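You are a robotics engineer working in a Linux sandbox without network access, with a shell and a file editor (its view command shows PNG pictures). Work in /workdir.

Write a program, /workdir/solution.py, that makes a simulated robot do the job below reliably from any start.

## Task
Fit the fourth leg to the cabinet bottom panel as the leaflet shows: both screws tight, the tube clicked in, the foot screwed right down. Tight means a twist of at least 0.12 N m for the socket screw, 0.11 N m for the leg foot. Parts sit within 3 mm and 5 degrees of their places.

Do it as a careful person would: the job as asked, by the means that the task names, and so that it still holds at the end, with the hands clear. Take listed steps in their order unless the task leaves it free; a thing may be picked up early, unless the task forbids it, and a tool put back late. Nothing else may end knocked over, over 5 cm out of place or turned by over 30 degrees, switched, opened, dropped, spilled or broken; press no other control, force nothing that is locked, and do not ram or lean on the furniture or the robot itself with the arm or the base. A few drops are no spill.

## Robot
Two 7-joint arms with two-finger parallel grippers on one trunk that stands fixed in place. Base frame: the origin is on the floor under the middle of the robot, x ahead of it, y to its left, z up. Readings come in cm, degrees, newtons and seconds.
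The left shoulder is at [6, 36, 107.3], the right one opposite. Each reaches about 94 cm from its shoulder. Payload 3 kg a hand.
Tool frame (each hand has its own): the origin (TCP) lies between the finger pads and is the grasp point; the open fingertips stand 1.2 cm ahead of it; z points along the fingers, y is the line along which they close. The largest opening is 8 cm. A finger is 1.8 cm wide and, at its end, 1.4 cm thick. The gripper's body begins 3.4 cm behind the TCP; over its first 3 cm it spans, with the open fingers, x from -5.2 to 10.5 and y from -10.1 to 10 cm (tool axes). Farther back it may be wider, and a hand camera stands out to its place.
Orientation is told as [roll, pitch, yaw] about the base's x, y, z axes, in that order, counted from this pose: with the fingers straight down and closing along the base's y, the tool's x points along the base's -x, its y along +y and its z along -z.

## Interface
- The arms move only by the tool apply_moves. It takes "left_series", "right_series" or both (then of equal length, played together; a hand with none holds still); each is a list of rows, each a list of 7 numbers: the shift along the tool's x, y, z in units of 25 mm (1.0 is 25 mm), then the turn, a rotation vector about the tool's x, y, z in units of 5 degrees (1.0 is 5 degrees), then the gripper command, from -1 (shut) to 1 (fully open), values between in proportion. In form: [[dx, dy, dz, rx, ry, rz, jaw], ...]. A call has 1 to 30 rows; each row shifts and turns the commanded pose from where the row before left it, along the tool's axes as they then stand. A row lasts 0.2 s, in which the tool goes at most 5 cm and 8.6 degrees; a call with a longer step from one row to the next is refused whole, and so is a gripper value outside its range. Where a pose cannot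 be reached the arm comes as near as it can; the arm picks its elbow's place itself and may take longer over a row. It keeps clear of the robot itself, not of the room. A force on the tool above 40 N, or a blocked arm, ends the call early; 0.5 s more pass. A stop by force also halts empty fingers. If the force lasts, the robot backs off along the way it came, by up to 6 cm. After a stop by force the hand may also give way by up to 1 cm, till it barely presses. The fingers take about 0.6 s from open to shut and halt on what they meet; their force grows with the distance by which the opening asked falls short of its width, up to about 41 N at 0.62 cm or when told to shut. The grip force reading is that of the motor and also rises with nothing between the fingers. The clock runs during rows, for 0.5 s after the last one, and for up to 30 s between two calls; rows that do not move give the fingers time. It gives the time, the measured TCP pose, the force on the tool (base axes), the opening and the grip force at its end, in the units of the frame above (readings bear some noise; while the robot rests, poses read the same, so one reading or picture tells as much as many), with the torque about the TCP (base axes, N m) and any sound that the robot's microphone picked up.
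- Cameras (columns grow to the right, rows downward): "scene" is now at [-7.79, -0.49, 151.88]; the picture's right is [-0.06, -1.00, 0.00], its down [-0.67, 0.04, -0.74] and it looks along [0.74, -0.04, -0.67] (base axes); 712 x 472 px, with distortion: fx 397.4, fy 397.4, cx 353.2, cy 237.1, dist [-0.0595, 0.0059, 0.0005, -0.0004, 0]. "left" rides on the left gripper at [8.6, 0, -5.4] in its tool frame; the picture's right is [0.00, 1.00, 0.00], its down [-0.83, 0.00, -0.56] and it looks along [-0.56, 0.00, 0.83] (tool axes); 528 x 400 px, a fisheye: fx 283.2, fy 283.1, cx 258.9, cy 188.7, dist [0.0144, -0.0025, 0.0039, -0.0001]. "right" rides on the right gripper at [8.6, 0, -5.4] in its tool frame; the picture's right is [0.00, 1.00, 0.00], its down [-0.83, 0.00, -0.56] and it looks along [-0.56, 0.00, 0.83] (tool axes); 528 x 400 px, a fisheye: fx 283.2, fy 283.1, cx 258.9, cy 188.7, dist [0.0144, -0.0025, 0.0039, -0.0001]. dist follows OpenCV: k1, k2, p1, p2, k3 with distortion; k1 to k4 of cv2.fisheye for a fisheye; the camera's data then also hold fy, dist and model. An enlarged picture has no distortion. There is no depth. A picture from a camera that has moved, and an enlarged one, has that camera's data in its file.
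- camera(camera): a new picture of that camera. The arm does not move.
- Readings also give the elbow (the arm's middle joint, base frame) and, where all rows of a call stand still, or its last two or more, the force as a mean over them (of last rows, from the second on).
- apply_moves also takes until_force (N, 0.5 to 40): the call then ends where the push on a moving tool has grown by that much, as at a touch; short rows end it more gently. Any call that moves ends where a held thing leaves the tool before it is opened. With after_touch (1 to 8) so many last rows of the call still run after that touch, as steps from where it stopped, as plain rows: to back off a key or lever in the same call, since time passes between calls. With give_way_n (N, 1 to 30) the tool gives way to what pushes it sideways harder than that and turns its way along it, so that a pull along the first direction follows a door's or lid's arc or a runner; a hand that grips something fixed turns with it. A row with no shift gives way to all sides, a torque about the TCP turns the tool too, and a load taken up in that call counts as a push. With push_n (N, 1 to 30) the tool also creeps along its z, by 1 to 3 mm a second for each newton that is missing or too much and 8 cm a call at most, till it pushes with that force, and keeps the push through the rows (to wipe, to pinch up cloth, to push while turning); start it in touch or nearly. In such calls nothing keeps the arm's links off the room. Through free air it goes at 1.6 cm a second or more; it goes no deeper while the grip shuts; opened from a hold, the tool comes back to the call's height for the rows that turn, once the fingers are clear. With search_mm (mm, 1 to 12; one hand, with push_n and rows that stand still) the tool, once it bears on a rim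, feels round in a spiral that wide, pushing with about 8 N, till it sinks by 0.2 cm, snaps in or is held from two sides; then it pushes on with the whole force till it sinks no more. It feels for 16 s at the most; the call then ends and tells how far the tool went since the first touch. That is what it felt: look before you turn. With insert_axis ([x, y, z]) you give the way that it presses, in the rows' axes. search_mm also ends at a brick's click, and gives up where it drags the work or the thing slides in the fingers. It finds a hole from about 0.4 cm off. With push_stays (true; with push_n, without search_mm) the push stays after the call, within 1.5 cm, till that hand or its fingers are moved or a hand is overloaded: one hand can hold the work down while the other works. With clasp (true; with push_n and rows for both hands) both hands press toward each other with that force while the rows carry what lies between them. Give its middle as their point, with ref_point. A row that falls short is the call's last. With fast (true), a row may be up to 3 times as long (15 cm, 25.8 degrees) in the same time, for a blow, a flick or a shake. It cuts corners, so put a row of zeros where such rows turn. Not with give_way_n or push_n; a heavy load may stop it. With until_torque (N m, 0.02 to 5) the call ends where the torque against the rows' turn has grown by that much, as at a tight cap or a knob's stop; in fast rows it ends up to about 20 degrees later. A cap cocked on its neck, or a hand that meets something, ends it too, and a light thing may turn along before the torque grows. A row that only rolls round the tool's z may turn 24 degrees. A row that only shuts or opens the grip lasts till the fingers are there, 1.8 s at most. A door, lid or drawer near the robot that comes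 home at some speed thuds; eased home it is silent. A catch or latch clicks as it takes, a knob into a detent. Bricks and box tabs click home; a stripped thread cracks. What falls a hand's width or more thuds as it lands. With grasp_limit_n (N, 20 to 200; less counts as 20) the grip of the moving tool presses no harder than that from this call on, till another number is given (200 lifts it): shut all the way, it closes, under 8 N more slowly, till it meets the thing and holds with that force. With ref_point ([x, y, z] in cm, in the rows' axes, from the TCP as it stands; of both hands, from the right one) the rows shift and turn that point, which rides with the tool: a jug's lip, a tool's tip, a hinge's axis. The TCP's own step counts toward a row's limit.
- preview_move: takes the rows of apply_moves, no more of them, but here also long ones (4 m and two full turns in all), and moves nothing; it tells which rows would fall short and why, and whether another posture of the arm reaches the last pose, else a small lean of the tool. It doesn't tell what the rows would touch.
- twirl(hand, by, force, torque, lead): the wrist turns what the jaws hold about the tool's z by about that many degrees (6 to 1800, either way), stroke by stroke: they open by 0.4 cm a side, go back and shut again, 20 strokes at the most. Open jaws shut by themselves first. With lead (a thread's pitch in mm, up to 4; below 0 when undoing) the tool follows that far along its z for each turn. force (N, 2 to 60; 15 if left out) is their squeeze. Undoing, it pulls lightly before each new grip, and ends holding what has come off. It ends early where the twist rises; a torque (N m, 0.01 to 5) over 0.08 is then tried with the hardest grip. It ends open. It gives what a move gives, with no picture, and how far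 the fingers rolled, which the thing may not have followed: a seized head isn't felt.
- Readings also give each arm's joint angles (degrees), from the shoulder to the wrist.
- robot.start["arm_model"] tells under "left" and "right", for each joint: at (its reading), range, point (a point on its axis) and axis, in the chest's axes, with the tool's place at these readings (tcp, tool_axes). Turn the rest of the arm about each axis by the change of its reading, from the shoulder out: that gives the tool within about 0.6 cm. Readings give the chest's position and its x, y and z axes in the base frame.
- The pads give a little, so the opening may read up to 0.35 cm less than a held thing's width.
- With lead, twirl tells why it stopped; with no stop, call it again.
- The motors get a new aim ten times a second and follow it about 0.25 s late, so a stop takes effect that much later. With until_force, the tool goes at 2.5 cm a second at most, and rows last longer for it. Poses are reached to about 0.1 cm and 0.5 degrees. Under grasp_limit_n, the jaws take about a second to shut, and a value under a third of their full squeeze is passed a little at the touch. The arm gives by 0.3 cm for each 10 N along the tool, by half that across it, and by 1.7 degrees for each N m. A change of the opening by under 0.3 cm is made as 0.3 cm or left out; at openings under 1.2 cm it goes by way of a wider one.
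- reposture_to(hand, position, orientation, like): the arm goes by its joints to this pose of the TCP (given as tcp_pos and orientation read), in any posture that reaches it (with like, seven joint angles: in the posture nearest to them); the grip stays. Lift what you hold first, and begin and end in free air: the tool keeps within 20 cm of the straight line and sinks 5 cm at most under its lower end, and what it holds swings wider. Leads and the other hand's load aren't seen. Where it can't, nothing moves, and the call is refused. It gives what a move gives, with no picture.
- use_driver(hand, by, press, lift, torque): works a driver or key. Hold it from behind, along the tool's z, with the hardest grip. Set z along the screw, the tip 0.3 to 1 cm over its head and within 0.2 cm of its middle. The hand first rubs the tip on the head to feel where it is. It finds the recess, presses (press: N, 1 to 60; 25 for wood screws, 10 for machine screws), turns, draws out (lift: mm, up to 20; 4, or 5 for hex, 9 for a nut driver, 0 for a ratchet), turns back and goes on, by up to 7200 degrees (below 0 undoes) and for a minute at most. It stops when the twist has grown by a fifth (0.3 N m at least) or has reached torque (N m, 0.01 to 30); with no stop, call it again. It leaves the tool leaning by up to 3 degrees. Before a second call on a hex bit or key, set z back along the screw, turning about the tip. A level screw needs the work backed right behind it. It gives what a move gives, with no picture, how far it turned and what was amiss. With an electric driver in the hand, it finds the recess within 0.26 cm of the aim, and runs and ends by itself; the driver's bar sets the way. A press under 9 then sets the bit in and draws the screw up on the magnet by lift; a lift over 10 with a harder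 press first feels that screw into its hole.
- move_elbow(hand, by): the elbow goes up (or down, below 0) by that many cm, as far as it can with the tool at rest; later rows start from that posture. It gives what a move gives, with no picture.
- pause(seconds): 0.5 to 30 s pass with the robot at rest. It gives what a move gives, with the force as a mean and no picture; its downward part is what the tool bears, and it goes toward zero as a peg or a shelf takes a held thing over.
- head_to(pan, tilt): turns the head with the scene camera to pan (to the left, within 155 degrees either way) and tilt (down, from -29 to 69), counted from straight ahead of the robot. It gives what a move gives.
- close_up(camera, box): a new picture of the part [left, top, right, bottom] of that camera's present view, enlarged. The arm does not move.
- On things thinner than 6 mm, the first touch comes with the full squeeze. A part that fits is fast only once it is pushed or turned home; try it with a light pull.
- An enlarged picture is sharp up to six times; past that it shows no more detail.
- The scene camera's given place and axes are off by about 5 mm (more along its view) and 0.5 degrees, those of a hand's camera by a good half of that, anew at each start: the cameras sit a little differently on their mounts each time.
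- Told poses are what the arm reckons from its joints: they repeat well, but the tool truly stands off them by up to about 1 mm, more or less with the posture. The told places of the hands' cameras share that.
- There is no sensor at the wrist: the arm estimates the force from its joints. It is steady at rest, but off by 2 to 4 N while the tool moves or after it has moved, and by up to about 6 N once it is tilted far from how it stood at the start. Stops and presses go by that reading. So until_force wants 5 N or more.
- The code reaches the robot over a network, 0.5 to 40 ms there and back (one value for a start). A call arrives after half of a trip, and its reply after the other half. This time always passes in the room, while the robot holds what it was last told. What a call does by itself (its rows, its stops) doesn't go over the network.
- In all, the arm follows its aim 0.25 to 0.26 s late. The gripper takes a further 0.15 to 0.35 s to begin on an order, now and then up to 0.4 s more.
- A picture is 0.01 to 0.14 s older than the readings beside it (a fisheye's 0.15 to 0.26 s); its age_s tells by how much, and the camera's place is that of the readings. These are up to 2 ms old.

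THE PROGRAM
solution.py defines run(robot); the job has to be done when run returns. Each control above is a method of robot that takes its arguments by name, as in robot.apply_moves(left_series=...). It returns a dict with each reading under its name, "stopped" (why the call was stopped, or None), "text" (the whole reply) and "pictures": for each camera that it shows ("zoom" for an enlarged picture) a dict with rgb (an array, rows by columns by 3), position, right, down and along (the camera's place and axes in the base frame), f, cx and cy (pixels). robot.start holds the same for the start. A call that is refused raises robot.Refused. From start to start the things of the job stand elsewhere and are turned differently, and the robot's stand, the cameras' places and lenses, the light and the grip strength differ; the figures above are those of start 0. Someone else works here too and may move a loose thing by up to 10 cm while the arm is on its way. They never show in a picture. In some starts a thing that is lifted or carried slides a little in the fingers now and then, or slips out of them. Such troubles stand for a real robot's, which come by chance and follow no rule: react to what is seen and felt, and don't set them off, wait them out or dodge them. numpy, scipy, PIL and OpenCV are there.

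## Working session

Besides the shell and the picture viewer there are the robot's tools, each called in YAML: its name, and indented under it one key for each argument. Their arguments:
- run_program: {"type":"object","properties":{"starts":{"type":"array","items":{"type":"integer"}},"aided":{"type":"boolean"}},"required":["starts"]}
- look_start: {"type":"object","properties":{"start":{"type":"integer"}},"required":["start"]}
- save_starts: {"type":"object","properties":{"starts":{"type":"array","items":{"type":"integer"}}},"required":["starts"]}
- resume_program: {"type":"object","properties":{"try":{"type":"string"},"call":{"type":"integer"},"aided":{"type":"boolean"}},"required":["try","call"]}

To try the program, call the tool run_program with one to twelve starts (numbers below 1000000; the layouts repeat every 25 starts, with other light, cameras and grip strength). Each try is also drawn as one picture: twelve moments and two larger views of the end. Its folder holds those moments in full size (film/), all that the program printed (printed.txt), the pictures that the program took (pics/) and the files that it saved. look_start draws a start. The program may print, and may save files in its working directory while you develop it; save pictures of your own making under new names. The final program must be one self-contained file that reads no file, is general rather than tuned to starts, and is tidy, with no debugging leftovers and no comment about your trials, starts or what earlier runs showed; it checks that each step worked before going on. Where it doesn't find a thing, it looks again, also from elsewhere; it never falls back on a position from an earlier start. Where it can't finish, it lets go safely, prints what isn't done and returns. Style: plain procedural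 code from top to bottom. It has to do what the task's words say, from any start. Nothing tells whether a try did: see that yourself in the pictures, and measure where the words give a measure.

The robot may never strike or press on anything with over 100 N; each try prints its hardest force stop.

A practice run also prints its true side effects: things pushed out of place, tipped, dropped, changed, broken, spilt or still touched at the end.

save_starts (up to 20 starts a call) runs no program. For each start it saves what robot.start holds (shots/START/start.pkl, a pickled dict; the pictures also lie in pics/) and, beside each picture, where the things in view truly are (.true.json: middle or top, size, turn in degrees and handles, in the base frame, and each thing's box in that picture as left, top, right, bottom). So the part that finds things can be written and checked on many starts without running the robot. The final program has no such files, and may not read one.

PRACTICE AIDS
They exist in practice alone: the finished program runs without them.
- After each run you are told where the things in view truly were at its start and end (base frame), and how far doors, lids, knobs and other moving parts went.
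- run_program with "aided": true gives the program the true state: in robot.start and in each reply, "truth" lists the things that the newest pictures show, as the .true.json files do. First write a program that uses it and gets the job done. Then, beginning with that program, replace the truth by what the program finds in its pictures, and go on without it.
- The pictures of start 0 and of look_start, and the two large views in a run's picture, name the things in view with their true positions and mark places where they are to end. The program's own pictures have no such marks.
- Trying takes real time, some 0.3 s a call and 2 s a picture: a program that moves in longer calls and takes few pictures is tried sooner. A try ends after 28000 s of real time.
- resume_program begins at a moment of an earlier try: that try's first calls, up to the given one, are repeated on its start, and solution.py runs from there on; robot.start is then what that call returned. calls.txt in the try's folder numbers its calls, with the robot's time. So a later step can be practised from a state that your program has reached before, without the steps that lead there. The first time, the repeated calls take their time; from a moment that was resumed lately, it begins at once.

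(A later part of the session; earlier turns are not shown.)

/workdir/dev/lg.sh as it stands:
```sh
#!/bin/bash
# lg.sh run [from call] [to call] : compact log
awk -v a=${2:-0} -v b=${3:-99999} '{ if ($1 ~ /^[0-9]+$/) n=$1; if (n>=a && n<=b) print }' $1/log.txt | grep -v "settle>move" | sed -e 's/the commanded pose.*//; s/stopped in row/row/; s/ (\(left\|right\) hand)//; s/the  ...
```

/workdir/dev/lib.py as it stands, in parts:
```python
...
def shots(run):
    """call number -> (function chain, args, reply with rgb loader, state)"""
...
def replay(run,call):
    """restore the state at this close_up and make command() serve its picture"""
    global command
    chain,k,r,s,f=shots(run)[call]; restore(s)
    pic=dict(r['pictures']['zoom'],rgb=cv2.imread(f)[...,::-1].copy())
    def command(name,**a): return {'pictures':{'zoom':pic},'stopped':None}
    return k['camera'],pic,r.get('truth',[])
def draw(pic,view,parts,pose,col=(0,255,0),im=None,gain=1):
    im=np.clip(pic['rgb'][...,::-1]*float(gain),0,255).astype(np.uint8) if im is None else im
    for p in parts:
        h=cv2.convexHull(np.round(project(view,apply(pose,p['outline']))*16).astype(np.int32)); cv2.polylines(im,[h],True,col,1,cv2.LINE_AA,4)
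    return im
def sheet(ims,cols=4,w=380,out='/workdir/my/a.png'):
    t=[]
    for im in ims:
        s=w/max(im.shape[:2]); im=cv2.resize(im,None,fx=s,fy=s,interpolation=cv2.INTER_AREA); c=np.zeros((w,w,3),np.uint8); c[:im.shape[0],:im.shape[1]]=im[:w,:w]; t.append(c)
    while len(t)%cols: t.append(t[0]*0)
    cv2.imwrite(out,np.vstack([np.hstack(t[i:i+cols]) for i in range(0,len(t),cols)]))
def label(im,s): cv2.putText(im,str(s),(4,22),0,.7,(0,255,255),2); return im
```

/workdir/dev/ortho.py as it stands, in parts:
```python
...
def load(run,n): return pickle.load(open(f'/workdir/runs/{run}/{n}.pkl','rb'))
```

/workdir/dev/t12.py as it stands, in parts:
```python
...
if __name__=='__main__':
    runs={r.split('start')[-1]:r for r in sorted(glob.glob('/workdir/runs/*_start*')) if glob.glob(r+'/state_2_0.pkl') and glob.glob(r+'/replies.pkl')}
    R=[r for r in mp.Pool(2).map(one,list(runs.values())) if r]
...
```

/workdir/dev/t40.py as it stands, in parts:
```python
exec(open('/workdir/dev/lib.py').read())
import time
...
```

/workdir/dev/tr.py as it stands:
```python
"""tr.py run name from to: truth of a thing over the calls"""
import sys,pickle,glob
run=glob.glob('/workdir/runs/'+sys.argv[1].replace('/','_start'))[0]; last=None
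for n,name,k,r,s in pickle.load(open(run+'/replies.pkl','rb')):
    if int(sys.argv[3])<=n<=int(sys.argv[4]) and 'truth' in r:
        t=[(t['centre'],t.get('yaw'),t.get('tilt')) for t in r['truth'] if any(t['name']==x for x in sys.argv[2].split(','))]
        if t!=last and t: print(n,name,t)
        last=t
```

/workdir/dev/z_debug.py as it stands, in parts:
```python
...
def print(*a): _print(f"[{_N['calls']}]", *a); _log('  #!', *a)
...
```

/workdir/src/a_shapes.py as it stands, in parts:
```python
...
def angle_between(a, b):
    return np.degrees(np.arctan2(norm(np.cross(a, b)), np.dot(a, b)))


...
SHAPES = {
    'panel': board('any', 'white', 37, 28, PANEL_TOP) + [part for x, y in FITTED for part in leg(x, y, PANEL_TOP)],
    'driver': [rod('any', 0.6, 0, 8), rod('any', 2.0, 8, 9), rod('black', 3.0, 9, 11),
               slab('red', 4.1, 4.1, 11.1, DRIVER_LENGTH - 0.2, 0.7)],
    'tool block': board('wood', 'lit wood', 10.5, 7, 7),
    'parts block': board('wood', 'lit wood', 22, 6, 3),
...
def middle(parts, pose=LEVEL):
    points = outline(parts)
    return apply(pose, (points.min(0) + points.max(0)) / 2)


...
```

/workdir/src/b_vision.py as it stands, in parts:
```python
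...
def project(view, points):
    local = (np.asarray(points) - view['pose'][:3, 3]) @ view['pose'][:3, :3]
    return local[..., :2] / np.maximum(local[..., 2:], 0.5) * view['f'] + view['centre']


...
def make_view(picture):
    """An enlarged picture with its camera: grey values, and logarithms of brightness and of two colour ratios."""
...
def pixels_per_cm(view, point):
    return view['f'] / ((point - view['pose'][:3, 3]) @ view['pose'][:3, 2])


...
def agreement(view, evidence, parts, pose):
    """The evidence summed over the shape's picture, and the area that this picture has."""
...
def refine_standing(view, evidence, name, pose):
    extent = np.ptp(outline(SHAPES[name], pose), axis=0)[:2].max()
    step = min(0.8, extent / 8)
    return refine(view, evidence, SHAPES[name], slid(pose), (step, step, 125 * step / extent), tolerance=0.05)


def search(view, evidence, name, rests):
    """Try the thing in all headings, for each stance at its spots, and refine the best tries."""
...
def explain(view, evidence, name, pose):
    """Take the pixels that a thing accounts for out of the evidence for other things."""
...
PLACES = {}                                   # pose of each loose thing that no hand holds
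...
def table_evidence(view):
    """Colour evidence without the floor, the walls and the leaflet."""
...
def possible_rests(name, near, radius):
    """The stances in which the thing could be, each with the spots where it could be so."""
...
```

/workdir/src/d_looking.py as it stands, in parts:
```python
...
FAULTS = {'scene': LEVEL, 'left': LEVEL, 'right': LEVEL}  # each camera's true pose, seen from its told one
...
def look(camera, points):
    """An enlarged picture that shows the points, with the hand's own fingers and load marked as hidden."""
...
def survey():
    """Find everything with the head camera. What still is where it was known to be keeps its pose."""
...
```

```bash
cd /workdir; W=165 dev/lg.sh runs/054_start166 316 410 | grep -v "outline share\|look close_up" | head -75; python3 dev/tr.py 054/166 "leg foot" 0 460 | cut -c1-200 | head -20
```

```text
316 t455 click_tube>press_home L [80.54 43.92 81.79] [ 1 1 -89] F[-2 -1 5] w3.31 j[ 14 -15 53 -88] |stopped: row 16: TOUCH; 
317 t456 click_tube>release>set_opening L [80.52 43.92 81.78] [ 1 1 -89] F[1 0 2] w5.21 j[ 14 -15 53 -88]
318 t458 click_tube>release>move L [80.51 43.92 87.61] [ 1 1 -89] F[2 0 0] w5.21 j[ 15 -14 57 -88]
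#STEP stand the foot on its thread call 318
320 t460 inspect>park>travel L [ 40. 54.9 104.09] [ 0 0 -89] F[ 2 -1 0] w5.21 j[ 7 4 56 -121]
322 t464 inspect>go_to_any>travel R [ 71.19 -43.88 88.19] [ 0 0 -75] F[ 1 0 -1] w5.17 j[132 40 54 44]
 # seen screwdriver err [-0.14 -0.08 0. ] tilt 90.0/0 yaw -0.4
 # seen foot err [-0.29 -0.45 0.05] tilt 0.0/0 yaw -58.5
326 t469 lift>take>travel R [ 69.15 -42.84 87.82] [ 0 0 -40] F[1 0 0] w7.37 j[133 38 50 11]
 # seen screwdriver err [-0.05 -0.6 0. ] tilt 90.0/0 yaw -1.5
 # seen foot err [ 0.94 -1.45 -0.12] tilt 60.0/0 yaw 41.2
330 t475 lift>take>travel R [ 68.61 -39.41 86.3 ] [-13 -14 -35] F[ 1 -1 0] w7.37 j[125 29 40 21]
332 t478 take>grip>move R [ 69.25 -42.8 76.75] [-13 -14 -35] F[ 1 -1 0] w7.37 j[134 36 32 17]
333 t480 take>grip>set_opening R [ 69.24 -42.82 76.72] [-13 -14 -35] F[ 1 -1 0] w4.48 j[134 37 32 17]
334 t481 take>grip>set_opening R [ 69.25 -42.8 76.79] [-13 -14 -35] F[ 1 -1 0] w7.37 j[134 36 32 17]
335 t483 take>grip>move R [ 68.9 -41.08 81.49] [-13 -14 -35] F[ 2 -1 0] w7.37 j[130 33 35 19]
 #! Trouble: the right hand did not get hold of the foot
336 t484 recover>move R [ 68.88 -41.1 86.49] [-13 -14 -35] F[ 1 -1 0] w7.37 j[124 30 40 19]
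338 t487 survey>park>travel R [ 40.15 -55.07 104. ] [ 0 0 -36] F[ 1 0 -1] w7.37 j[ 44 27 62 -15]
341 t490 inspect>go_to_any>travel R [ 57.81 -57.71 87.88] [ 0 0 -30] F[1 0 0] w7.37 j[ 49 -32 42 30]
 #! Trouble: the foot is not where it was
344 t493 recover>move R [ 57.81 -57.73 92.86] [ 0 0 -30] F[ 1 1 -1] w7.37 j[ 55 -26 47 25]
346 t494 survey>park>travel R [ 40.03 -54.96 103.95] [ 0 0 -30] F[0 0 0] w7.37 j[ 44 27 61 -21]
349 t497 inspect>go_to_any>travel R [ 57.8 -55.61 87.96] [ 0 0 -30] F[1 1 0] w7.37 j[ 51 -33 42 32]
 #! Trouble: the foot is not where it was
352 t500 recover>move R [ 57.76 -55.65 92.91] [ 0 0 -30] F[1 0 0] w7.37 j[ 58 -26 46 27]
354 t502 survey>park>travel R [ 39.99 -55.05 103.94] [ 0 0 -30] F[2 0 0] w7.37 j[ 44 28 62 -22]
357 t506 inspect>go_to_any>travel R [ 58.46 -54.87 87.94] [ 0 0 -30] F[1 0 0] w7.37 j[ 51 -34 43 33]
 #! Trouble: the foot is not where it was
360 t509 recover>move R [ 58.52 -54.81 92.89] [ 0 0 -30] F[ 0 0 -1] w7.37 j[ 57 -26 47 29]
362 t511 survey>park>travel R [ 40.05 -54.96 103.85] [ 0 0 -30] F[1 0 0] w7.37 j[ 46 29 62 -22]
365 t515 inspect>go_to_any>travel R [ 57.57 -52.17 87.97] [ 0 0 -30] F[0 0 0] w7.37 j[126 34 41 -11]
 # seen screwdriver err [ 9.12 -0.44 0. ] tilt 90.0/0 yaw 89.8
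 #! Trouble: the foot is not where it was
#STEP put the parts block back call 367
#STEP put the panel back call 367
369 t520 take>park>travel R [ 40.1 -55. 103.85] [ 0 0 -30] F[1 0 0] w7.37 j[125 -39 68 32]
370 t525 take>park>reposture reposture_to R [ 40.05 -55.01 104. ] [ 0 0 -30] F[ 2 -1 0] w7.37 j[ 0 0 56 1]
372 t528 drag>take>travel L [63.23 41.07 95.65] [ 0 0 -96] F[ 2 -1 0] w7.42 j[ 21 -6 48 -96]
374 t532 take>grip>move L [63.23 40.92 85.66] [ 0 0 -96] F[1 0 1] w7.42 j[ 19 -14 36 -91]
375 t534 take>grip>set_opening L [63.14 40.97 85.57] [ 0 0 -96] F[-2 1 1] w5.03 j[ 19 -14 36 -91]
376 t539 drag_panel>drag>move L [74.19 29.31 85.59] [ 0 0 -95] F[-3 4 0] w5.02 j[ 18 -17 48 -80]
377 t541 drag>release>set_opening L [74.19 29.31 85.59] [ 0 0 -95] F[0 1 0] w7.42 j[ 19 -17 48 -80]
378 t542 drag>release>move L [74.28 29.13 91.65] [ 0 0 -95] F[2 0 0] w7.42 j[ 20 -14 54 -81]
380 t545 survey>park>travel L [ 39.89 54.86 103.99] [ 0 0 -95] F[ 3 -1 0] w7.42 j[ 5 3 56 -126]
#STEP put the screwdriver back call 381
383 t550 lift>take>travel R [ 66.47 -39.36 86.12] [ 0 0 -95] F[1 0 0] w5.57 j[11 -7 38 97]
 # seen screwdriver err [-0.34 -0.49 0. ] tilt 90.0/0 yaw -0.5
 # seen foot err [-0.41 -0.07 -0.03] tilt 60.0/60 yaw -79.2
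 #! Trouble: the screwdriver has been moved
386 t554 recover>move R [ 66.53 -39.41 91.09] [ 0 0 -95] F[1 0 0] w5.57 j[11 -6 44 95]
388 t556 survey>park>travel R [ 39.99 -54.94 104. ] [ 0 0 -90] F[ 1 -1 0] w5.57 j[ 0 0 56 61]
 # after screwdriver err [2.94 9.34 0. ] tilt 90.0/0 yaw 0.9 [([64.1, -43.4, 75.5], 0)]
391 t563 lift>take>travel R [ 66.35 -39.6 85.93] [ 0 0 -95] F[ 1 -1 -1] w5.57 j[10 -7 39 96]
 # seen screwdriver err [-0.36 -0.44 0. ] tilt 90.0/0 yaw -0.6
 # seen foot err [-0.41 -0.05 -0.03] tilt 60.0/60 yaw -78.5
 #! Trouble: the screwdriver has been moved
394 t567 recover>move R [ 66.41 -39.6 90.89] [ 0 0 -95] F[ 0 0 -2] w5.57 j[11 -6 44 95]
396 t569 survey>park>travel R [ 40.02 -54.99 103.97] [ 0 0 -90] F[1 0 1] w5.57 j[ 0 0 56 60]
 # after screwdriver err [2.86 9.34 0. ] tilt 90.0/0 yaw 1.5 [([64.1, -43.4, 75.5], 0)]
399 t575 lift>take>travel R [ 66.65 -36.84 85.45] [ 0 -15 -94] F[ 0 -1 -1] w5.57 j[ 13 -31 46 119]
 # seen screwdriver err [-0.38 -0.68 0. ] tilt 90.0/0 yaw -0.7
 # seen foot err [-0.42 -0.01 -0.03] tilt 60.0/60 yaw -79.4
 #! Trouble: the screwdriver has been moved
402 t579 recover>move R [ 66.72 -36.97 90.44] [ 0 -15 -94] F[1 0 0] w5.57 j[ 14 -28 50 116]
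404 t582 survey>park>travel R [ 39.94 -54.84 103.88] [ 0 0 -90] F[ 2 0 -2] w5.57 j[-2 -1 55 62]
 # after screwdriver err [ 1.64 -1.21 0. ] tilt 90.0/0 yaw -2.3 [([64.1, -43.4, 75.5], 0)]
407 t590 lift>take>travel R [ 66.48 -39.19 86.07] [ 0 0 82] F[1 0 0] w5.57 j[ 9 -6 39 -81]
 # seen screwdriver err [0.46 0.22 0. ] tilt 90.0/0 yaw -0.6
 # seen foot err [ 0.38 0.28 -0.03] tilt 60.0/60 yaw -82.1
1 head_to [([69.4, -42.4, 76.0], 93.0, 0)]
333 apply_moves [([69.5, -42.2, 76.1], 93.0, 4)]
334 apply_moves [([70.1, -41.8, 76.0], 98.0, 0)]
335 apply_moves [([69.2, -42.1, 75.9], 111.0, 60)]
```

```bash
cd /workdir; cat dev/lib.py; ls runs/054_start166/pics | sed -n '55,90p' | tr '\n' ' '
```

```text
import glob,pickle,sys
exec(''.join(open(f).read() for f in sorted(glob.glob('/workdir/src/[a-f]_*.py'))))
np.set_printoptions(precision=2, suppress=True, linewidth=200)
import re,json,os
def restore(b):
    s=pickle.loads(b)
    for k in 'PLACES HELD HOMES DONE EDGES FAULTS MOUNTS LENSES OPENING DRAWN LET_GO'.split():
        o=globals()[k]; o.clear(); o.extend(s.get(k,[])) if isinstance(o,list) else o.update(s.get(k,{}))
    for n in SHAPES: LET_GO.setdefault(n, [])
    for l in LENSES.values(): l['rgb']=np.zeros(l['rgb'],np.uint8)
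    SHAPES['panel']=(SHAPES['panel'][:14]+leg(*SEAT[:3,3]))[:s['panel']] if isinstance(s['panel'],int) else SHAPES['panel'][:14]+s['panel']; READINGS.update(s['READINGS'])
_cache={}
def shots(run):
    """call number -> (function chain, args, reply with rgb loader, state)"""
    run=run if run.startswith('/') else glob.glob('/workdir/runs/'+run.replace('/','_start'))[0]
    if run not in _cache:
        R=[x for x in pickle.load(open(run+'/replies.pkl','rb')) if x[4]]
        chain={int(l.split()[0]):l.split()[2] for l in open(run+'/log.txt') if re.match(r'\d+ t.* close_up',l)}
        files=sorted(glob.glob(run+'/pics/*_zoom.png'),key=lambda f:int(f.split('/')[-1].split('_')[0]))[-len(R):]
        _cache[run]={n:(chain[n],k,r,s,f) for (n,_,k,r,s),f in zip(R,files)}
    return _cache[run]
def replay(run,call):
    """restore the state at this close_up and make command() serve its picture"""
    global command
    chain,k,r,s,f=shots(run)[call]; restore(s)
    pic=dict(r['pictures']['zoom'],rgb=cv2.imread(f)[...,::-1].copy())
    def command(name,**a): return {'pictures':{'zoom':pic},'stopped':None}
    return k['camera'],pic,r.get('truth',[])
def draw(pic,view,parts,pose,col=(0,255,0),im=None,gain=1):
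    im=np.clip(pic['rgb'][...,::-1]*float(gain),0,255).astype(np.uint8) if im is None else im
    for p in parts:
        h=cv2.convexHull(np.round(project(view,apply(pose,p['outline']))*16).astype(np.int32)); cv2.polylines(im,[h],True,col,1,cv2.LINE_AA,4)
    return im
def sheet(ims,cols=4,w=380,out='/workdir/my/a.png'):
    t=[]
    for im in ims:
        s=w/max(im.shape[:2]); im=cv2.resize(im,None,fx=s,fy=s,interpolation=cv2.INTER_AREA); c=np.zeros((w,w,3),np.uint8); c[:im.shape[0],:im.shape[1]]=im[:w,:w]; t.append(c)
    while len(t)%cols: t.append(t[0]*0)
    cv2.imwrite(out,np.vstack([np.hstack(t[i:i+cols]) for i in range(0,len(t),cols)]))
def label(im,s): cv2.putText(im,str(s),(4,22),0,.7,(0,255,255),2); return im
249_zoom.json 249_zoom.png 253_zoom.json 253_zoom.png 257_zoom.json 257_zoom.png 267_zoom.json 267_zoom.png 271_zoom.json 271_zoom.png 283_zoom.json 283_zoom.png 314_zoom.json 314_zoom.png 316_zoom.json 316_zoom.png 320_zoom.json 320_zoom.png 344_zoom.json 344_zoom.png 349_zoom.json 349_zoom.png 362_zoom.json 362_zoom.png 367_zoom.json 367_zoom.png 378_zoom.json 378_zoom.png 382_zoom.json 382_zoom.png 387_zoom.json 387_zoom.png 391_zoom.json 391_zoom.png 395_zoom.json 395_zoom.png 
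```

```bash
cd /workdir; cat > dev/t50.py <<'E'
exec(open('/workdir/dev/lib.py').read())
run=sys.argv[1]; ims=[]
for call in map(int,sys.argv[2:]):
    call=min(c for c in shots(run) if c>=call)
    cam,pic,truth=replay(run,call)
    view=make_view(pic); view['pose']=view['pose']@FAULTS[cam]
    im=None
    for n in ('foot','screwdriver','tube'):
        if n in PLACES: im=draw(pic,view,SHAPES[n],PLACES[n],im=im,gain=1.3)
    if im is None: im=pic['rgb'][...,::-1].copy()
    ims.append(label(im,call))
sheet(ims,3,520)
E
python3 dev/t50.py 054/166 323 327 339 342 363 366
```

```text
(no output)
```

View /workdir/my/a.png

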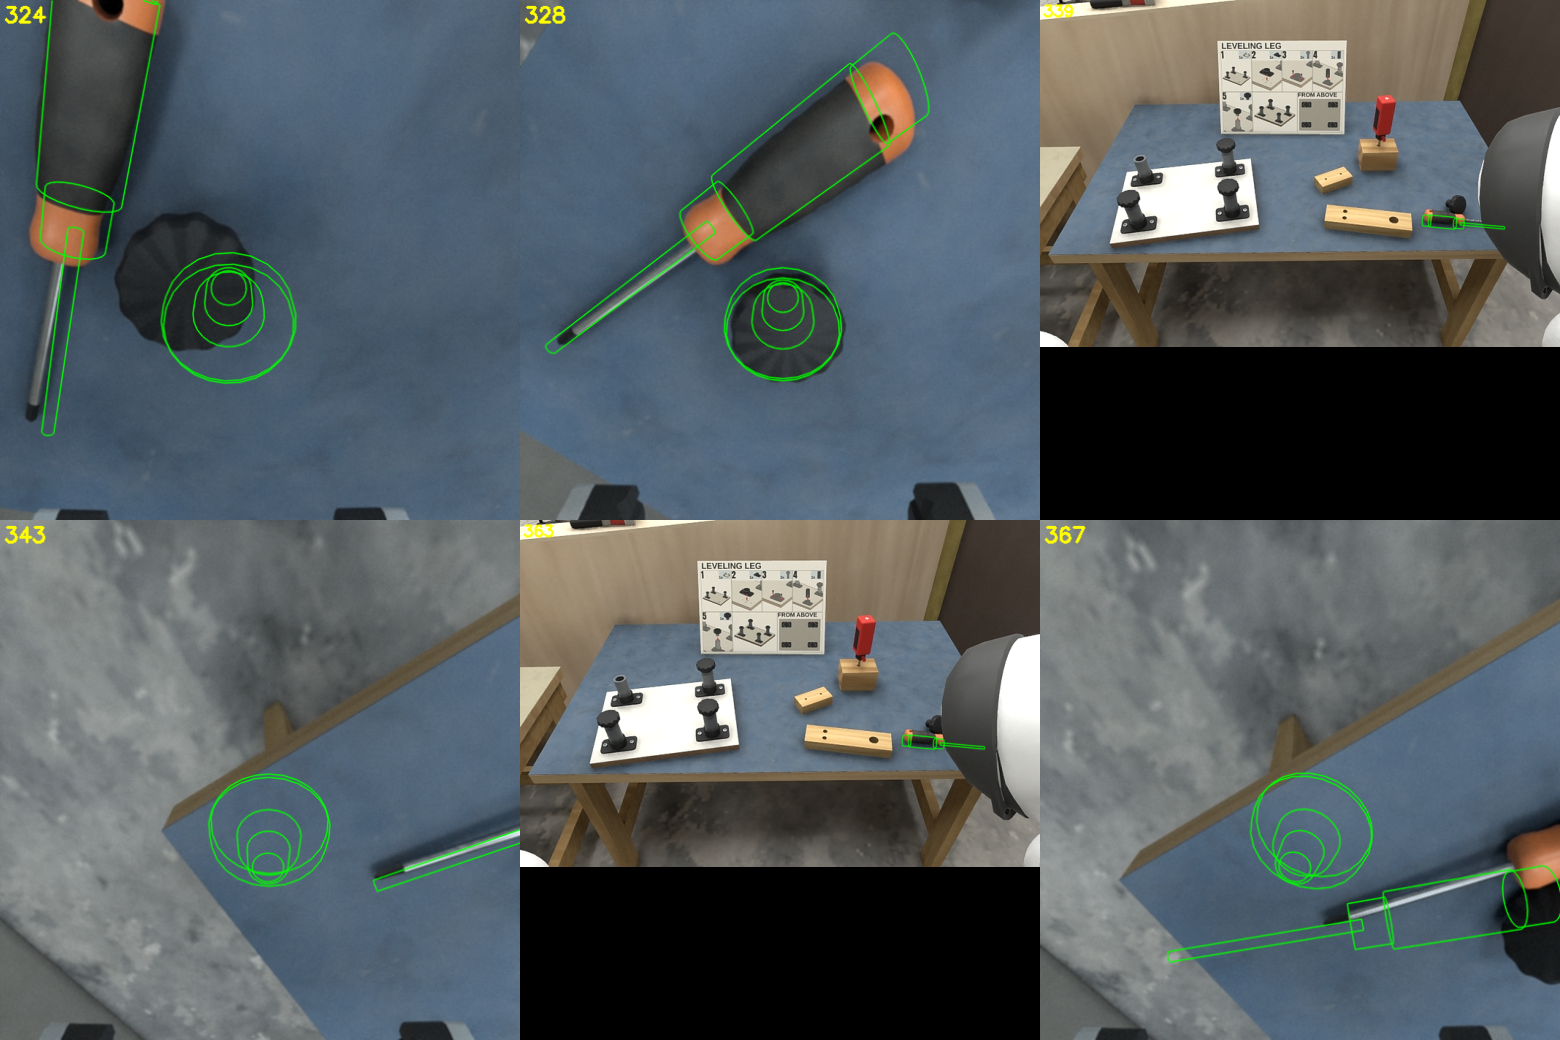

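```bash
cd /workdir; cat > dev/t51.py <<'E'
exec(open('/workdir/dev/lib.py').read())
ims=[]
for run,call in (('054/166',324),('054/166',328),('054/168',296),('054/168',300)):
    call=min(c for c in shots(run) if c>=call)
    cam,pic,truth=replay(run,call)
    print(run,call,shots(run)[call][0],[(t['centre'],t['tilt']) for t in truth if t['name']=='leg foot'])
    view=look(cam,np.zeros((1,3))+[70,0,74])
    ev=table_evidence(view); known=PLACES['foot']
    for n in PLACES:
        if n!='foot': explain(view,ev,n,PLACES[n])
    im=None
    sc=pixels_per_cm(view,known[:3,3])**2
    p,s=refine_standing(view,ev,'foot',known); print(' known',angle_between(known[:3,2],Z).round(),'%.2f %.2f'%(s,agreement(view,ev,SHAPES['foot'],p)[0]/sc))
    for rest,col in zip(possible_rests('foot',middle(SHAPES['foot'],known),6),((0,255,0),(0,0,255),(255,0,0),(0,255,255))):
        p,s=search(view,ev,'foot',[rest]); print('  ',angle_between(p[:3,2],Z).round(),'%.2f %.2f'%(s,agreement(view,ev,SHAPES['foot'],p)[0]/sc),middle(SHAPES['foot'],p))
        if col[0]==0 and col[1]!=col[2]: im=draw(pic,view,SHAPES['foot'],p,col,im,1.5)
    ims.append(label(im,call)); ims.append(cv2.cvtColor(((ev['black']+1)*127).astype(np.uint8),8))
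cam,pic,truth=replay('054/166',389)
survey.__globals__['park']=lambda h:None
survey(); view=make_view(pic); view['pose']=view['pose']@FAULTS['scene']
im=None
for n in ('foot','screwdriver'):
    if n in PLACES: im=draw(pic,view,SHAPES[n],PLACES[n],im=im)
c=project(view,np.array([64,-43,75.])).astype(int); ims.append(im[c[1]-110:c[1]+110,c[0]-110:c[0]+110])
sheet(ims,3,500)
E
python3 dev/t51.py;  W=165 dev/lg.sh runs/054_start168 288 325 | grep -v "outline share\|look close_up" | head -40
```

```text
054/166 324 set_foot>fetch_foot>inspect>sight>look [([69.4, -42.4, 76.0], 0)]
 known 0.0 0.87 28.60
   0.0 0.87 28.57 [ 69.1  -42.89  76.05]
   60.0 0.99 28.55 [ 69.15 -44.09  75.88]
   90.0 0.90 23.47 [ 69.19 -42.4   76.5 ]
   180.0 1.00 24.97 [ 69.01 -43.67  76.05]
054/166 328 set_foot>fetch_foot>fetch>carry>lift>take>sight>look [([69.4, -42.4, 76.0], 0)]
 known 0.0 0.86 24.89
   0.0 0.86 24.89 [ 69.36 -42.89  76.05]
   60.0 0.99 25.72 [ 70.34 -43.85  75.88]
   90.0 0.90 21.51 [ 68.98 -42.54  76.5 ]
   180.0 1.00 21.85 [ 70.12 -43.65  76.05]
054/168 297 set_foot>fetch_foot>inspect>sight>look [([66.2, -29.1, 76.0], 0)]
 known 0.0 0.95 26.93
   0.0 0.95 26.95 [ 66.61 -29.1   76.05]
   60.0 0.99 25.22 [ 67.3  -30.5   75.88]
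   90.0 0.96 22.49 [ 66.43 -28.77  76.5 ]
   180.0 0.99 21.22 [ 67.1  -30.36  76.05]
054/168 301 set_foot>fetch_foot>fetch>carry>lift>take>sight>look [([66.2, -29.1, 76.0], 0)]
 known 0.0 0.95 27.93
   0.0 0.95 27.93 [ 66.64 -29.09  76.05]
   60.0 1.00 26.13 [ 67.38 -30.44  75.88]
   90.0 0.95 23.22 [ 66.41 -28.72  76.5 ]
   180.0 0.99 21.94 [ 67.09 -30.25  76.05]
288 t396 click_tube>lower_into>move L [72.96 8.22 82.13] [ 0 0 -60] F[-1 1 6] w3.34 j[-16 16 50 -45]
289 t400 click_tube>press_home L [73.01 8.08 81.3 ] [ 0 0 -60] F[-8 2 26] w3.34 j[-16 16 49 -46] |heard: snap
290 t402 click_tube>release>set_opening L [73.01 8.08 81.31] [ 0 0 -60] F[1 0 1] w5.24 j[-16 16 48 -45]
291 t403 click_tube>release>move L [72.91 8.23 85.65] [ 0 0 -60] F[ 0 0 -1] w5.24 j[-16 14 53 -45]
#STEP stand the foot on its thread call 291
293 t408 inspect>park>travel L [ 40.27 55.01 104.18] [ 0 0 -60] F[ 1 0 -2] w5.24 j[-39 -23 60 -70]
295 t411 inspect>go_to_any>travel R [ 66.32 -28.78 88.17] [ 0 0 -60] F[ 0 -1 1] w5.21 j[ 2 -1 41 68]
 # seen foot err [ 0.43 -0.03 0.05] tilt 0.0/0 yaw -3.6
299 t417 lift>take>travel R [ 66.63 -29.08 87.75] [ 0 0 -56] F[-1 0 1] w7.37 j[ 2 -2 40 63]
 # seen foot err [0.45 0.02 0.05] tilt 0.0/0 yaw 4.2
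303 t420 lift>take>travel R [ 66.63 -29.08 87.91] [ 0 0 -63] F[-1 0 1] w7.37 j[ 1 -1 40 70]
305 t423 take>grip>move R [ 66.58 -29.1 77.85] [ 0 0 -63] F[-1 0 1] w7.37 j[ 1 -1 31 70]
306 t424 take>grip>set_opening R [ 66.59 -29.09 77.86] [ 0 0 -63] F[-2 0 1] w0.0 j[ 0 -1 31 70]
307 t426 take>grip>set_opening R [ 66.59 -29.09 77.86] [ 0 0 -63] F[-2 0 1] w7.33 j[ 0 -1 31 70]
308 t426 take>grip>move R [ 66.68 -29.09 82.8 ] [ 0 0 -63] F[0 0 0] w7.33 j[ 1 0 36 69]
 #! Trouble: the right hand did not get hold of the foot
309 t428 recover>move R [ 66.75 -29.12 87.86] [ 0 0 -63] F[-1 -1 1] w7.33 j[ 0 0 41 69]
311 t431 survey>park>travel R [ 39.71 -54.87 103.77] [ 1 0 -63] F[-1 0 1] w7.33 j[-16 -8 56 40]
314 t434 inspect>go_to_any>travel R [ 64.08 -38.44 87.7 ] [ -1 0 -60] F[-1 0 1] w7.33 j[-3 1 39 57]
 # seen foot err [ 0.46 -0.15 0.05] tilt 0.0/0 yaw -66.1
318 t439 lift>take>travel R [ 64.45 -38.94 87.91] [ 0 0 -25] F[-2 -1 0] w7.33 j[ 2 -2 39 24]
 # seen foot err [0.46 0.09 0.05] tilt 0.0/0 yaw -61.7
322 t442 lift>take>travel R [ 64.44 -38.69 87.9 ] [ 0 0 -21] F[-1 0 1] w7.33 j[ 3 -1 38 19]
325 t446 take>grip>move R [ 64.42 -38.71 77.89] [ 0 0 -21] F[0 0 2] w7.33 j[ 2 -3 28 20]
```

View /workdir/my/a.png

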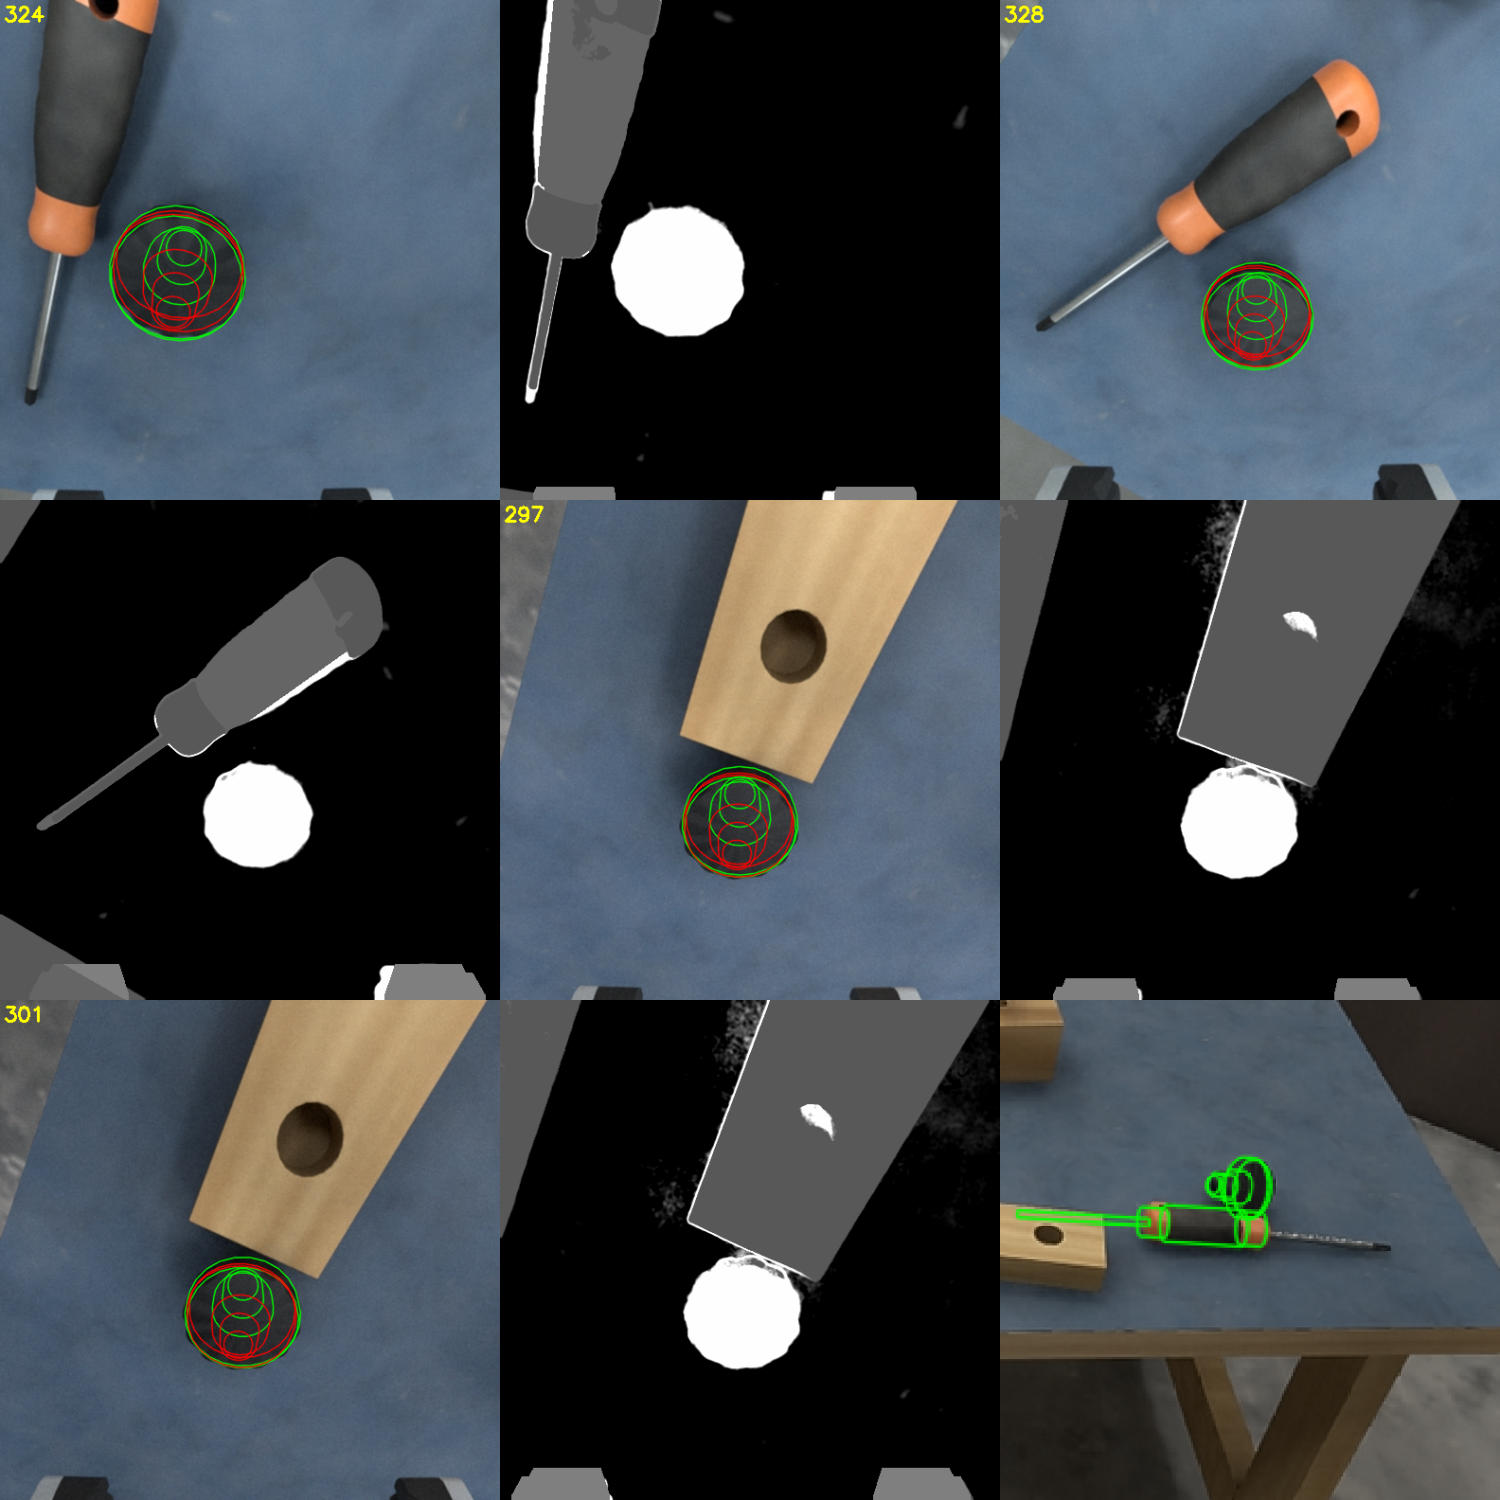

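```bash
cd /workdir; W=165 dev/lg.sh runs/054_start170 280 345 | grep -v "outline share\|look close_up" | head -55; python3 dev/tr.py 054/170 "leg foot" 0 460 | cut -c1-200 | head -20
```

```text
282 t361 click_tube>lower_into>move L [74.41 16.89 82.47] [ 0 0 -64] F[-1 1 9] w3.31 j[-11 10 47 -54]
283 t364 click_tube>press_home L [74.41 16.85 82.36] [ 0 0 -64] F[0 1 2] w3.31 j[-10 10 47 -54] |stopped: row 12: TOUCH; 
284 t365 click_tube>release>set_opening L [74.37 16.86 82.26] [ 0 0 -64] F[0 0 0] w5.21 j[-10 10 47 -54]
285 t366 click_tube>release>move L [74.33 16.9 88.34] [ 0 0 -64] F[0 1 1] w5.21 j[-11 9 52 -53]
#STEP stand the foot on its thread call 285
287 t370 inspect>park>travel L [ 40.25 55.01 104.14] [ 0 0 -64] F[0 0 0] w5.21 j[-31 -17 58 -79]
289 t374 inspect>go_to_any>travel R [ 57.95 -19.81 88.57] [ 0 0 105] F[ 0 -1 0] w5.17 j[ 54 -33 42 -65]
 # seen parts block err [ 0.08 -0.07 0. ] tilt 0.0/0 yaw -0.1
 # seen foot err [ 0.1 -0.11 0.08] tilt 60.0/60 yaw -63.9
293 t380 take>park>travel R [ 40.16 -54.92 103.88] [ 0 0 105] F[ 2 0 -2] w5.17 j[ 34 19 58 -149]
295 t385 fetch>take>travel L [ 48.75 -24.77 82.18] [ 0 60 -158] F[2 0 3] w7.41 j[ 11 -77 74 -51]
 # seen parts block err [0.31 0.11 0. ] tilt 0.0/0 yaw -0.4
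 # seen foot err [0.22 0.06 0.08] tilt 60.0/60 yaw -63.9
299 t389 fetch>take>travel L [ 48.86 -24.69 81.8 ] [ 0 60 -159] F[1 2 2] w7.41 j[ 11 -77 73 -51]
301 t392 take>grip>move L [ 57.03 -21.52 76.79] [ 0 60 -159] F[2 0 2] w7.41 j[ 7 -80 66 -53]
302 t394 take>grip>set_opening L [ 57.03 -21.53 76.8 ] [ 0 60 -159] F[2 0 2] w5.05 j[ 7 -80 66 -53]
303 t395 take>lift_off>move L [ 57.05 -21.47 80.82] [ 0 60 -159] F[2 2 1] w1.29 j[ 8 -79 67 -54] |stopped: row 3: the held thing left the tool; 
 #! Trouble: the foot slipped out of the left hand
304 t397 recover>move L [ 57.03 -21.45 85.79] [ 0 60 -159] F[5 0 3] w0.0 j[ 8 -77 68 -56]
306 t401 survey>park>travel L [ 39.97 55.03 104.04] [ 0 0 -110] F[ 0 -1 2] w0.0 j[ -36 -21 59 -123]
309 t405 inspect>go_to_any>travel R [ 57.27 -21.2 88.54] [ 0 0 105] F[-1 0 -1] w5.17 j[ 55 -32 40 -67]
 # seen parts block err [ 0.08 -0.1 0. ] tilt 0.0/0 yaw 0.1
 # seen foot err [ 0.07 -0.09 0.05] tilt 0.0/0 yaw -34.7
313 t411 take>park>travel R [ 40.1 -54.88 104. ] [ 0 0 105] F[ 0 -1 -2] w5.17 j[ 34 19 59 -150]
315 t415 fetch>take>travel L [ 58.41 -21.2 88.1 ] [ 0 0 -123] F[ 0 -1 0] w7.45 j[ 0 0 64 -75]
 # seen foot err [0.09 0.09 0.05] tilt 0.0/0 yaw -33.5
319 t418 fetch>take>travel L [ 58.27 -20.99 87.88] [ 0 0 -122] F[ 0 -1 2] w7.45 j[ 0 0 64 -74]
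321 t421 take>grip>move L [ 58.29 -20.96 77.88] [ 0 0 -122] F[ 0 -1 2] w7.45 j[ -2 2 56 -75]
322 t422 take>grip>set_opening L [ 58.29 -20.96 77.87] [ 0 0 -122] F[ 0 -1 2] w5.05 j[ -2 2 56 -75]
323 t424 take>lift_off>move L [ 58.29 -20.92 81.82] [ 0 0 -122] F[1 1 0] w5.05 j[ -1 1 58 -75]
325 t425 sight_seat>go_to_any>travel L [ 60.73 -14.98 90.93] [ 0 0 -121] F[ 1 -1 1] w0.0 j[ -3 2 61 -80] |stopped: row 5: the held thing left the tool; 
 #! Trouble: the foot slipped out of the left hand
326 t427 recover>move L [ 60.71 -14.97 95.9 ] [ 0 0 -121] F[-1 -1 0] w0.0 j[ -2 2 66 -79] |heard: thud
328 t431 survey>park>travel L [ 39.84 54.91 103.93] [ 0 0 -110] F[-1 -2 1] w0.0 j[ -36 -21 59 -122]
332 t437 ensure_known>go_to_any>travel R [ 71.94 -8. 102.06] [0 0 0] F[ 0 -2 -2] w5.17 j[114 48 81 0]
 # seen tool block err [0.12 0.01 0. ] tilt 0.0/0 yaw -0.1
 # seen parts block err [-0.15 0.03 0. ] tilt 0.0/0 yaw -0.2
 # seen screw block err [-0.06 0.03 0. ] tilt 0.0/0 yaw -0.1
336 t440 ensure_known>go_to_any>travel R [ 71.96 -31.97 102.02] [0 0 0] F[ 3 -2 1] w5.17 j[108 46 75 -22]
 # seen tool block err [-0.01 0.23 0. ] tilt 0.0/0 yaw 0.5
340 t445 inspect>go_to_any>travel R [81.94 0.38 87.49] [ 0 -15 15] F[ 1 1 -3] w5.17 j[123 59 61 -5]
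 # seen tool block err [-0.11 -0.02 0. ] tilt 0.0/0 yaw 0.3
 # seen screw block err [-0.18 -0.02 0. ] tilt 0.0/0 yaw -0.0
 #! Trouble: the foot is not where it was
343 t448 recover>move R [81.92 0.27 92.51] [ 0 -15 15] F[-1 -3 -3] w5.17 j[121 58 65 -5]
345 t452 survey>park>travel R [ 40.11 -55.11 103.77] [ 0 0 15] F[ 0 -2 -2] w5.17 j[ 48 32 63 -70]
1 head_to [([58.3, -21.0, 75.8], 85.0, 60)]
303 apply_moves [([58.3, -21.2, 76.2], 51.0, 3)]
304 apply_moves [([58.2, -21.1, 76.0], 47.0, 0)]
322 apply_moves [([58.2, -21.1, 76.1], 48.0, 0)]
323 apply_moves [([58.2, -21.0, 80.0], 48.0, 0)]
325 apply_moves [([45.8, -10.6, 6.2], 51.0, 100)]
326 apply_moves [([70.0, -29.0, 1.9], 41.0, 60)]
```

```bash
cd /workdir; python3 dev/tr.py 054/163 "cross screwdriver" 0 660 | cut -c1-200 | head -20; python3 dev/tr.py 054/163 "electric cross screwdriver" 0 660 | sed -n '1,3p;$p'; python3 dev/tr.py 054/163 "tool block" 0 660 | sed -n '1,3p;$p'; cat runs/054_start163/printed.txt; grep STEP runs/054_start163/log.txt
```

```text
1 head_to [([62.1, 19.7, 75.5], -94.0, 0)]
9 apply_moves [([62.1, 19.7, 75.5], -94.0, 0)]
56 apply_moves [([62.1, 19.7, 75.5], -94.0, 0)]
67 apply_moves [([64.0, 19.3, 75.3], -103.0, 78)]
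68 apply_moves [([64.1, 19.3, 75.3], -103.0, 79)]
73 apply_moves [([64.1, 19.3, 75.3], -103.0, 79)]
133 apply_moves [([64.1, 19.3, 75.3], -103.0, 79)]
152 apply_moves [([64.1, 19.3, 75.3], -103.0, 79)]
162 apply_moves [([64.1, 19.3, 75.3], -103.0, 79)]
233 apply_moves [([64.1, 19.3, 75.3], -103.0, 79)]
255 apply_moves [([64.1, 19.3, 75.3], -103.0, 79)]
287 apply_moves [([64.1, 19.3, 75.3], -103.0, 79)]
293 apply_moves [([64.1, 19.3, 75.3], -103.0, 79)]
1 head_to [([89.4, -14.0, 89.9], -90.0, 0)]
9 apply_moves [([89.4, -14.0, 89.9], -90.0, 0)]
56 apply_moves [([89.4, -14.0, 89.9], -90.0, 0)]
293 apply_moves [([89.4, -14.2, 89.9], -89.0, 1)]
9 apply_moves [([89.5, -14.0, 77.5], -90.0, 0)]
56 apply_moves [([89.5, -14.0, 77.5], -90.0, 0)]
73 apply_moves [([89.5, -14.0, 77.5], -90.0, 0)]
293 apply_moves [([89.5, -14.0, 77.5], -90.0, 0)]
[348] The leg is fitted.
#STEP find the things call 2
#STEP bring the panel within reach call 11
#STEP measure the seat call 11
#STEP seat the socket call 27
#STEP stand the screws in their holes call 52
#STEP put the screw block back call 129
#STEP drive the screws call 146
#STEP put the driver back call 208
#STEP click the tube in call 237
#STEP stand the foot on its thread call 282
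#STEP screw the foot down call 315
#STEP put the parts block back call 346
#STEP put the panel back call 346
#STEP put the screwdriver back call 346
```

```bash
cd /workdir; W=165 dev/lg.sh runs/054_start163 52 80 | grep -v "outline share\|look close_up" | head -40; python3 dev/tr.py 054/163 "cross screwdriver,screw block,cross screwdriver shaft" 0 80 | cut -c1-200; python3 - <<'E'
import pickle
for n,name,k,r,s in pickle.load(open('/workdir/runs/054_start163/replies.pkl','rb')):
    if n in (1,68): print(n,[t for t in r['truth'] if t['name'].startswith('cross')])
E
```

```text
52 t52 seat_socket>release>move L [77.09 10.7 83.88] [ -1 1 -171] F[ 0 0 -1] w6.84 j[ 30 -30 59 -137]
#STEP stand the screws in their holes call 52
54 t57 take>park>travel L [ 39.76 54.88 103.89] [ 0 0 -110] F[ 0 -1 0] w6.84 j[ 16 9 56 -146]
56 t61 lift>take>travel R [75.44 -3.22 86.19] [ 0 0 79] F[ 1 1 -1] w6.21 j[ 5 -4 61 -52]
 # seen screw block err [ 0.03 -0.14 0. ] tilt 0.0/0 yaw -0.3
60 t64 lift>take>travel R [76.37 -2.74 85.99] [ 0 -15 78] F[ 0 1 -2] w6.21 j[ 12 4 46 -59]
62 t67 take>grip>move R [76.95 -0.42 76.36] [ 0 -15 78] F[ 0 1 -1] w6.21 j[ 11 3 43 -58]
63 t69 take>grip>set_opening R [76.96 -0.42 76.35] [ 0 -15 78] F[ 1 1 -1] w4.98 j[ 11 3 43 -58]
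64 t70 take>lift_off>move R [76.9 -0.38 80.28] [ 0 -15 78] F[ 1 2 -3] w4.98 j[ 12 3 45 -58]
66 t74 set_down>go_over>travel R [62.44 8.14 78.41] [ 0 -15 158] F[ 2 2 -2] w4.98 j[ 25 -10 59 -120]
67 t75 carry>set_down>move R [62.46 8.1 76.64] [ 0 -15 159] F[ 1 2 -2] w4.98 j[ 24 -11 59 -120] |stopped: row 6: TOUCH; 
68 t76 set_down>release>set_opening R [62.45 8.11 76.67] [ 0 -15 159] F[ 1 2 -1] w6.18 j[ 24 -11 59 -120]
69 t78 set_down>release>move R [63.94 7.54 82.39] [ 0 -15 159] F[ 1 2 -1] w6.18 j[ 26 -10 64 -121]
71 t82 take>park>travel R [ 39.91 -54.95 104.16] [ 0 0 110] F[ 1 2 -1] w6.18 j[ 3 2 56 -140]
73 t86 take_screw>take>travel L [68.06 6.12 88.73] [ 0 0 -21] F[ 0 -1 0] w3.15 j[ 35 -28 54 21]
 # seen screw block err [-0. -0.08 0. ] tilt 0.0/0 yaw 0.5
 # screw screw err [ 0.02 -0.09 0.05] tilt 0.0/0 yaw 0.8
77 t89 take_screw>take>travel L [67.95 5.73 88.62] [ 0 0 -21] F[1 0 0] w3.15 j[ 35 -29 54 21]
80 t92 take>grip>move L [68.06 5.87 79.13] [ 0 0 -21] F[2 0 1] w3.15 j[ 30 -33 46 23]
1 head_to [([62.1, 19.7, 75.5], -94.0, 0), ([76.1, -3.7, 75.5], -102.0, 0)]
4 apply_moves [([76.1, -3.7, 75.5], -102.0, 0)]
9 apply_moves [([76.1, -3.7, 75.5], -102.0, 0), ([62.1, 19.7, 75.5], -94.0, 0)]
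25 apply_moves [([62.1, 19.7, 75.5], -94.0, 0), ([76.1, -3.7, 75.5], -102.0, 0)]
29 apply_moves [([76.1, -3.7, 75.5], -102.0, 0), ([62.1, 19.7, 75.5], -94.0, 0)]
39 apply_moves [([62.1, 19.7, 75.5], -94.0, 0), ([76.1, -3.7, 75.5], -102.0, 0)]
47 apply_moves [([76.1, -3.7, 75.5], -102.0, 0), ([62.1, 19.7, 75.5], -94.0, 0)]
56 apply_moves [([76.1, -3.7, 75.5], -102.0, 0), ([62.1, 19.7, 75.5], -94.0, 0)]
63 apply_moves [([76.3, -3.8, 75.5], -103.0, 0), ([62.1, 19.7, 75.5], -94.0, 0)]
64 apply_moves [([76.2, -3.7, 79.4], -103.0, 0), ([62.1, 19.7, 75.5], -94.0, 0)]
66 apply_moves [([65.6, 6.8, 77.5], -22.0, 0), ([62.1, 19.7, 75.5], -94.0, 0)]
67 apply_moves [([65.7, 6.8, 75.7], -22.0, 0), ([64.0, 19.3, 75.3], -103.0, 78)]
68 apply_moves [([65.7, 6.9, 75.5], -22.0, 0), ([64.1, 19.3, 75.3], -103.0, 79)]
73 apply_moves [([65.7, 6.9, 75.5], -22.0, 0), ([64.1, 19.3, 75.3], -103.0, 79)]
1 [{'name': 'cross screwdriver', 'centre': [62.1, 19.7, 75.5], 'size': [20.4, 3.4, 3.1], 'yaw': -94.0, 'tilt': 0, 'foot_top_z': [74.0, 77.1], 'handles': [[62.5, 25.3, 75.5]]}]
68 [{'name': 'cross screwdriver', 'centre': [64.1, 19.3, 75.3], 'size': [20.4, 3.4, 3.1], 'yaw': -103.0, 'tilt': 79, 'foot_top_z': [72.7, 77.8], 'handles': [[65.3, 24.8, 75.6]]}]
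```

```bash
cd /workdir; cat > dev/t52.py <<'E'
exec(open('/workdir/dev/lib.py').read())
ims=[];bad=0;tot=0
for run in sorted(glob.glob('/workdir/runs/0[345]*')):
    if not os.path.exists(run+'/state_2_0.pkl') or not os.path.exists(run+'/replies.pkl'): continue
    try: S=shots(run)
    except Exception as e: continue
    calls=sorted(S)
    if len(calls)<2: continue
    cam,pic,truth=replay(run,calls[0]); 
    t=[t for t in truth if t['name']=='cross screwdriver']
    s=pickle.loads(S[calls[1]][3])
    if not t or 'screwdriver' not in s['PLACES']: continue
    p=s['PLACES']['screwdriver']; way=np.subtract(t[0]['handles'][0],t[0]['centre']); tot+=1
    a=angle_between(way,p[:3,2])
    if a>8:
        print(run[-12:],round(a),p[:3,3],t[0]['handles'])
        view=make_view(pic); im=draw(pic,view,SHAPES['screwdriver'],p); c=project(view,p[:3,3]).astype(int)
        ims.append(label(pic['rgb'][max(c[1]-80,0):c[1]+80,max(c[0]-80,0):c[0]+80,::-1].copy(),run[-3:]))
print(tot)
sheet(ims,4,380)
E
python3 dev/t52.py
```

```text
38Traceback (most recent call last):
  File "/workdir/dev/t52.py", line 20, in <module>
    sheet(ims,4,380)
    ~~~~~^^^^^^^^^^^
  File "<string>", line 39, in sheet
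    return _nx.concatenate(arrs, 0, dtype=dtype, casting=casting)
           ~~~~~~~~~~~~~~~^^^^^^^^^^^^^^^^^^^^^^^^^^^^^^^^^^^^^^^
ValueError: need at least one array to concatenate
```

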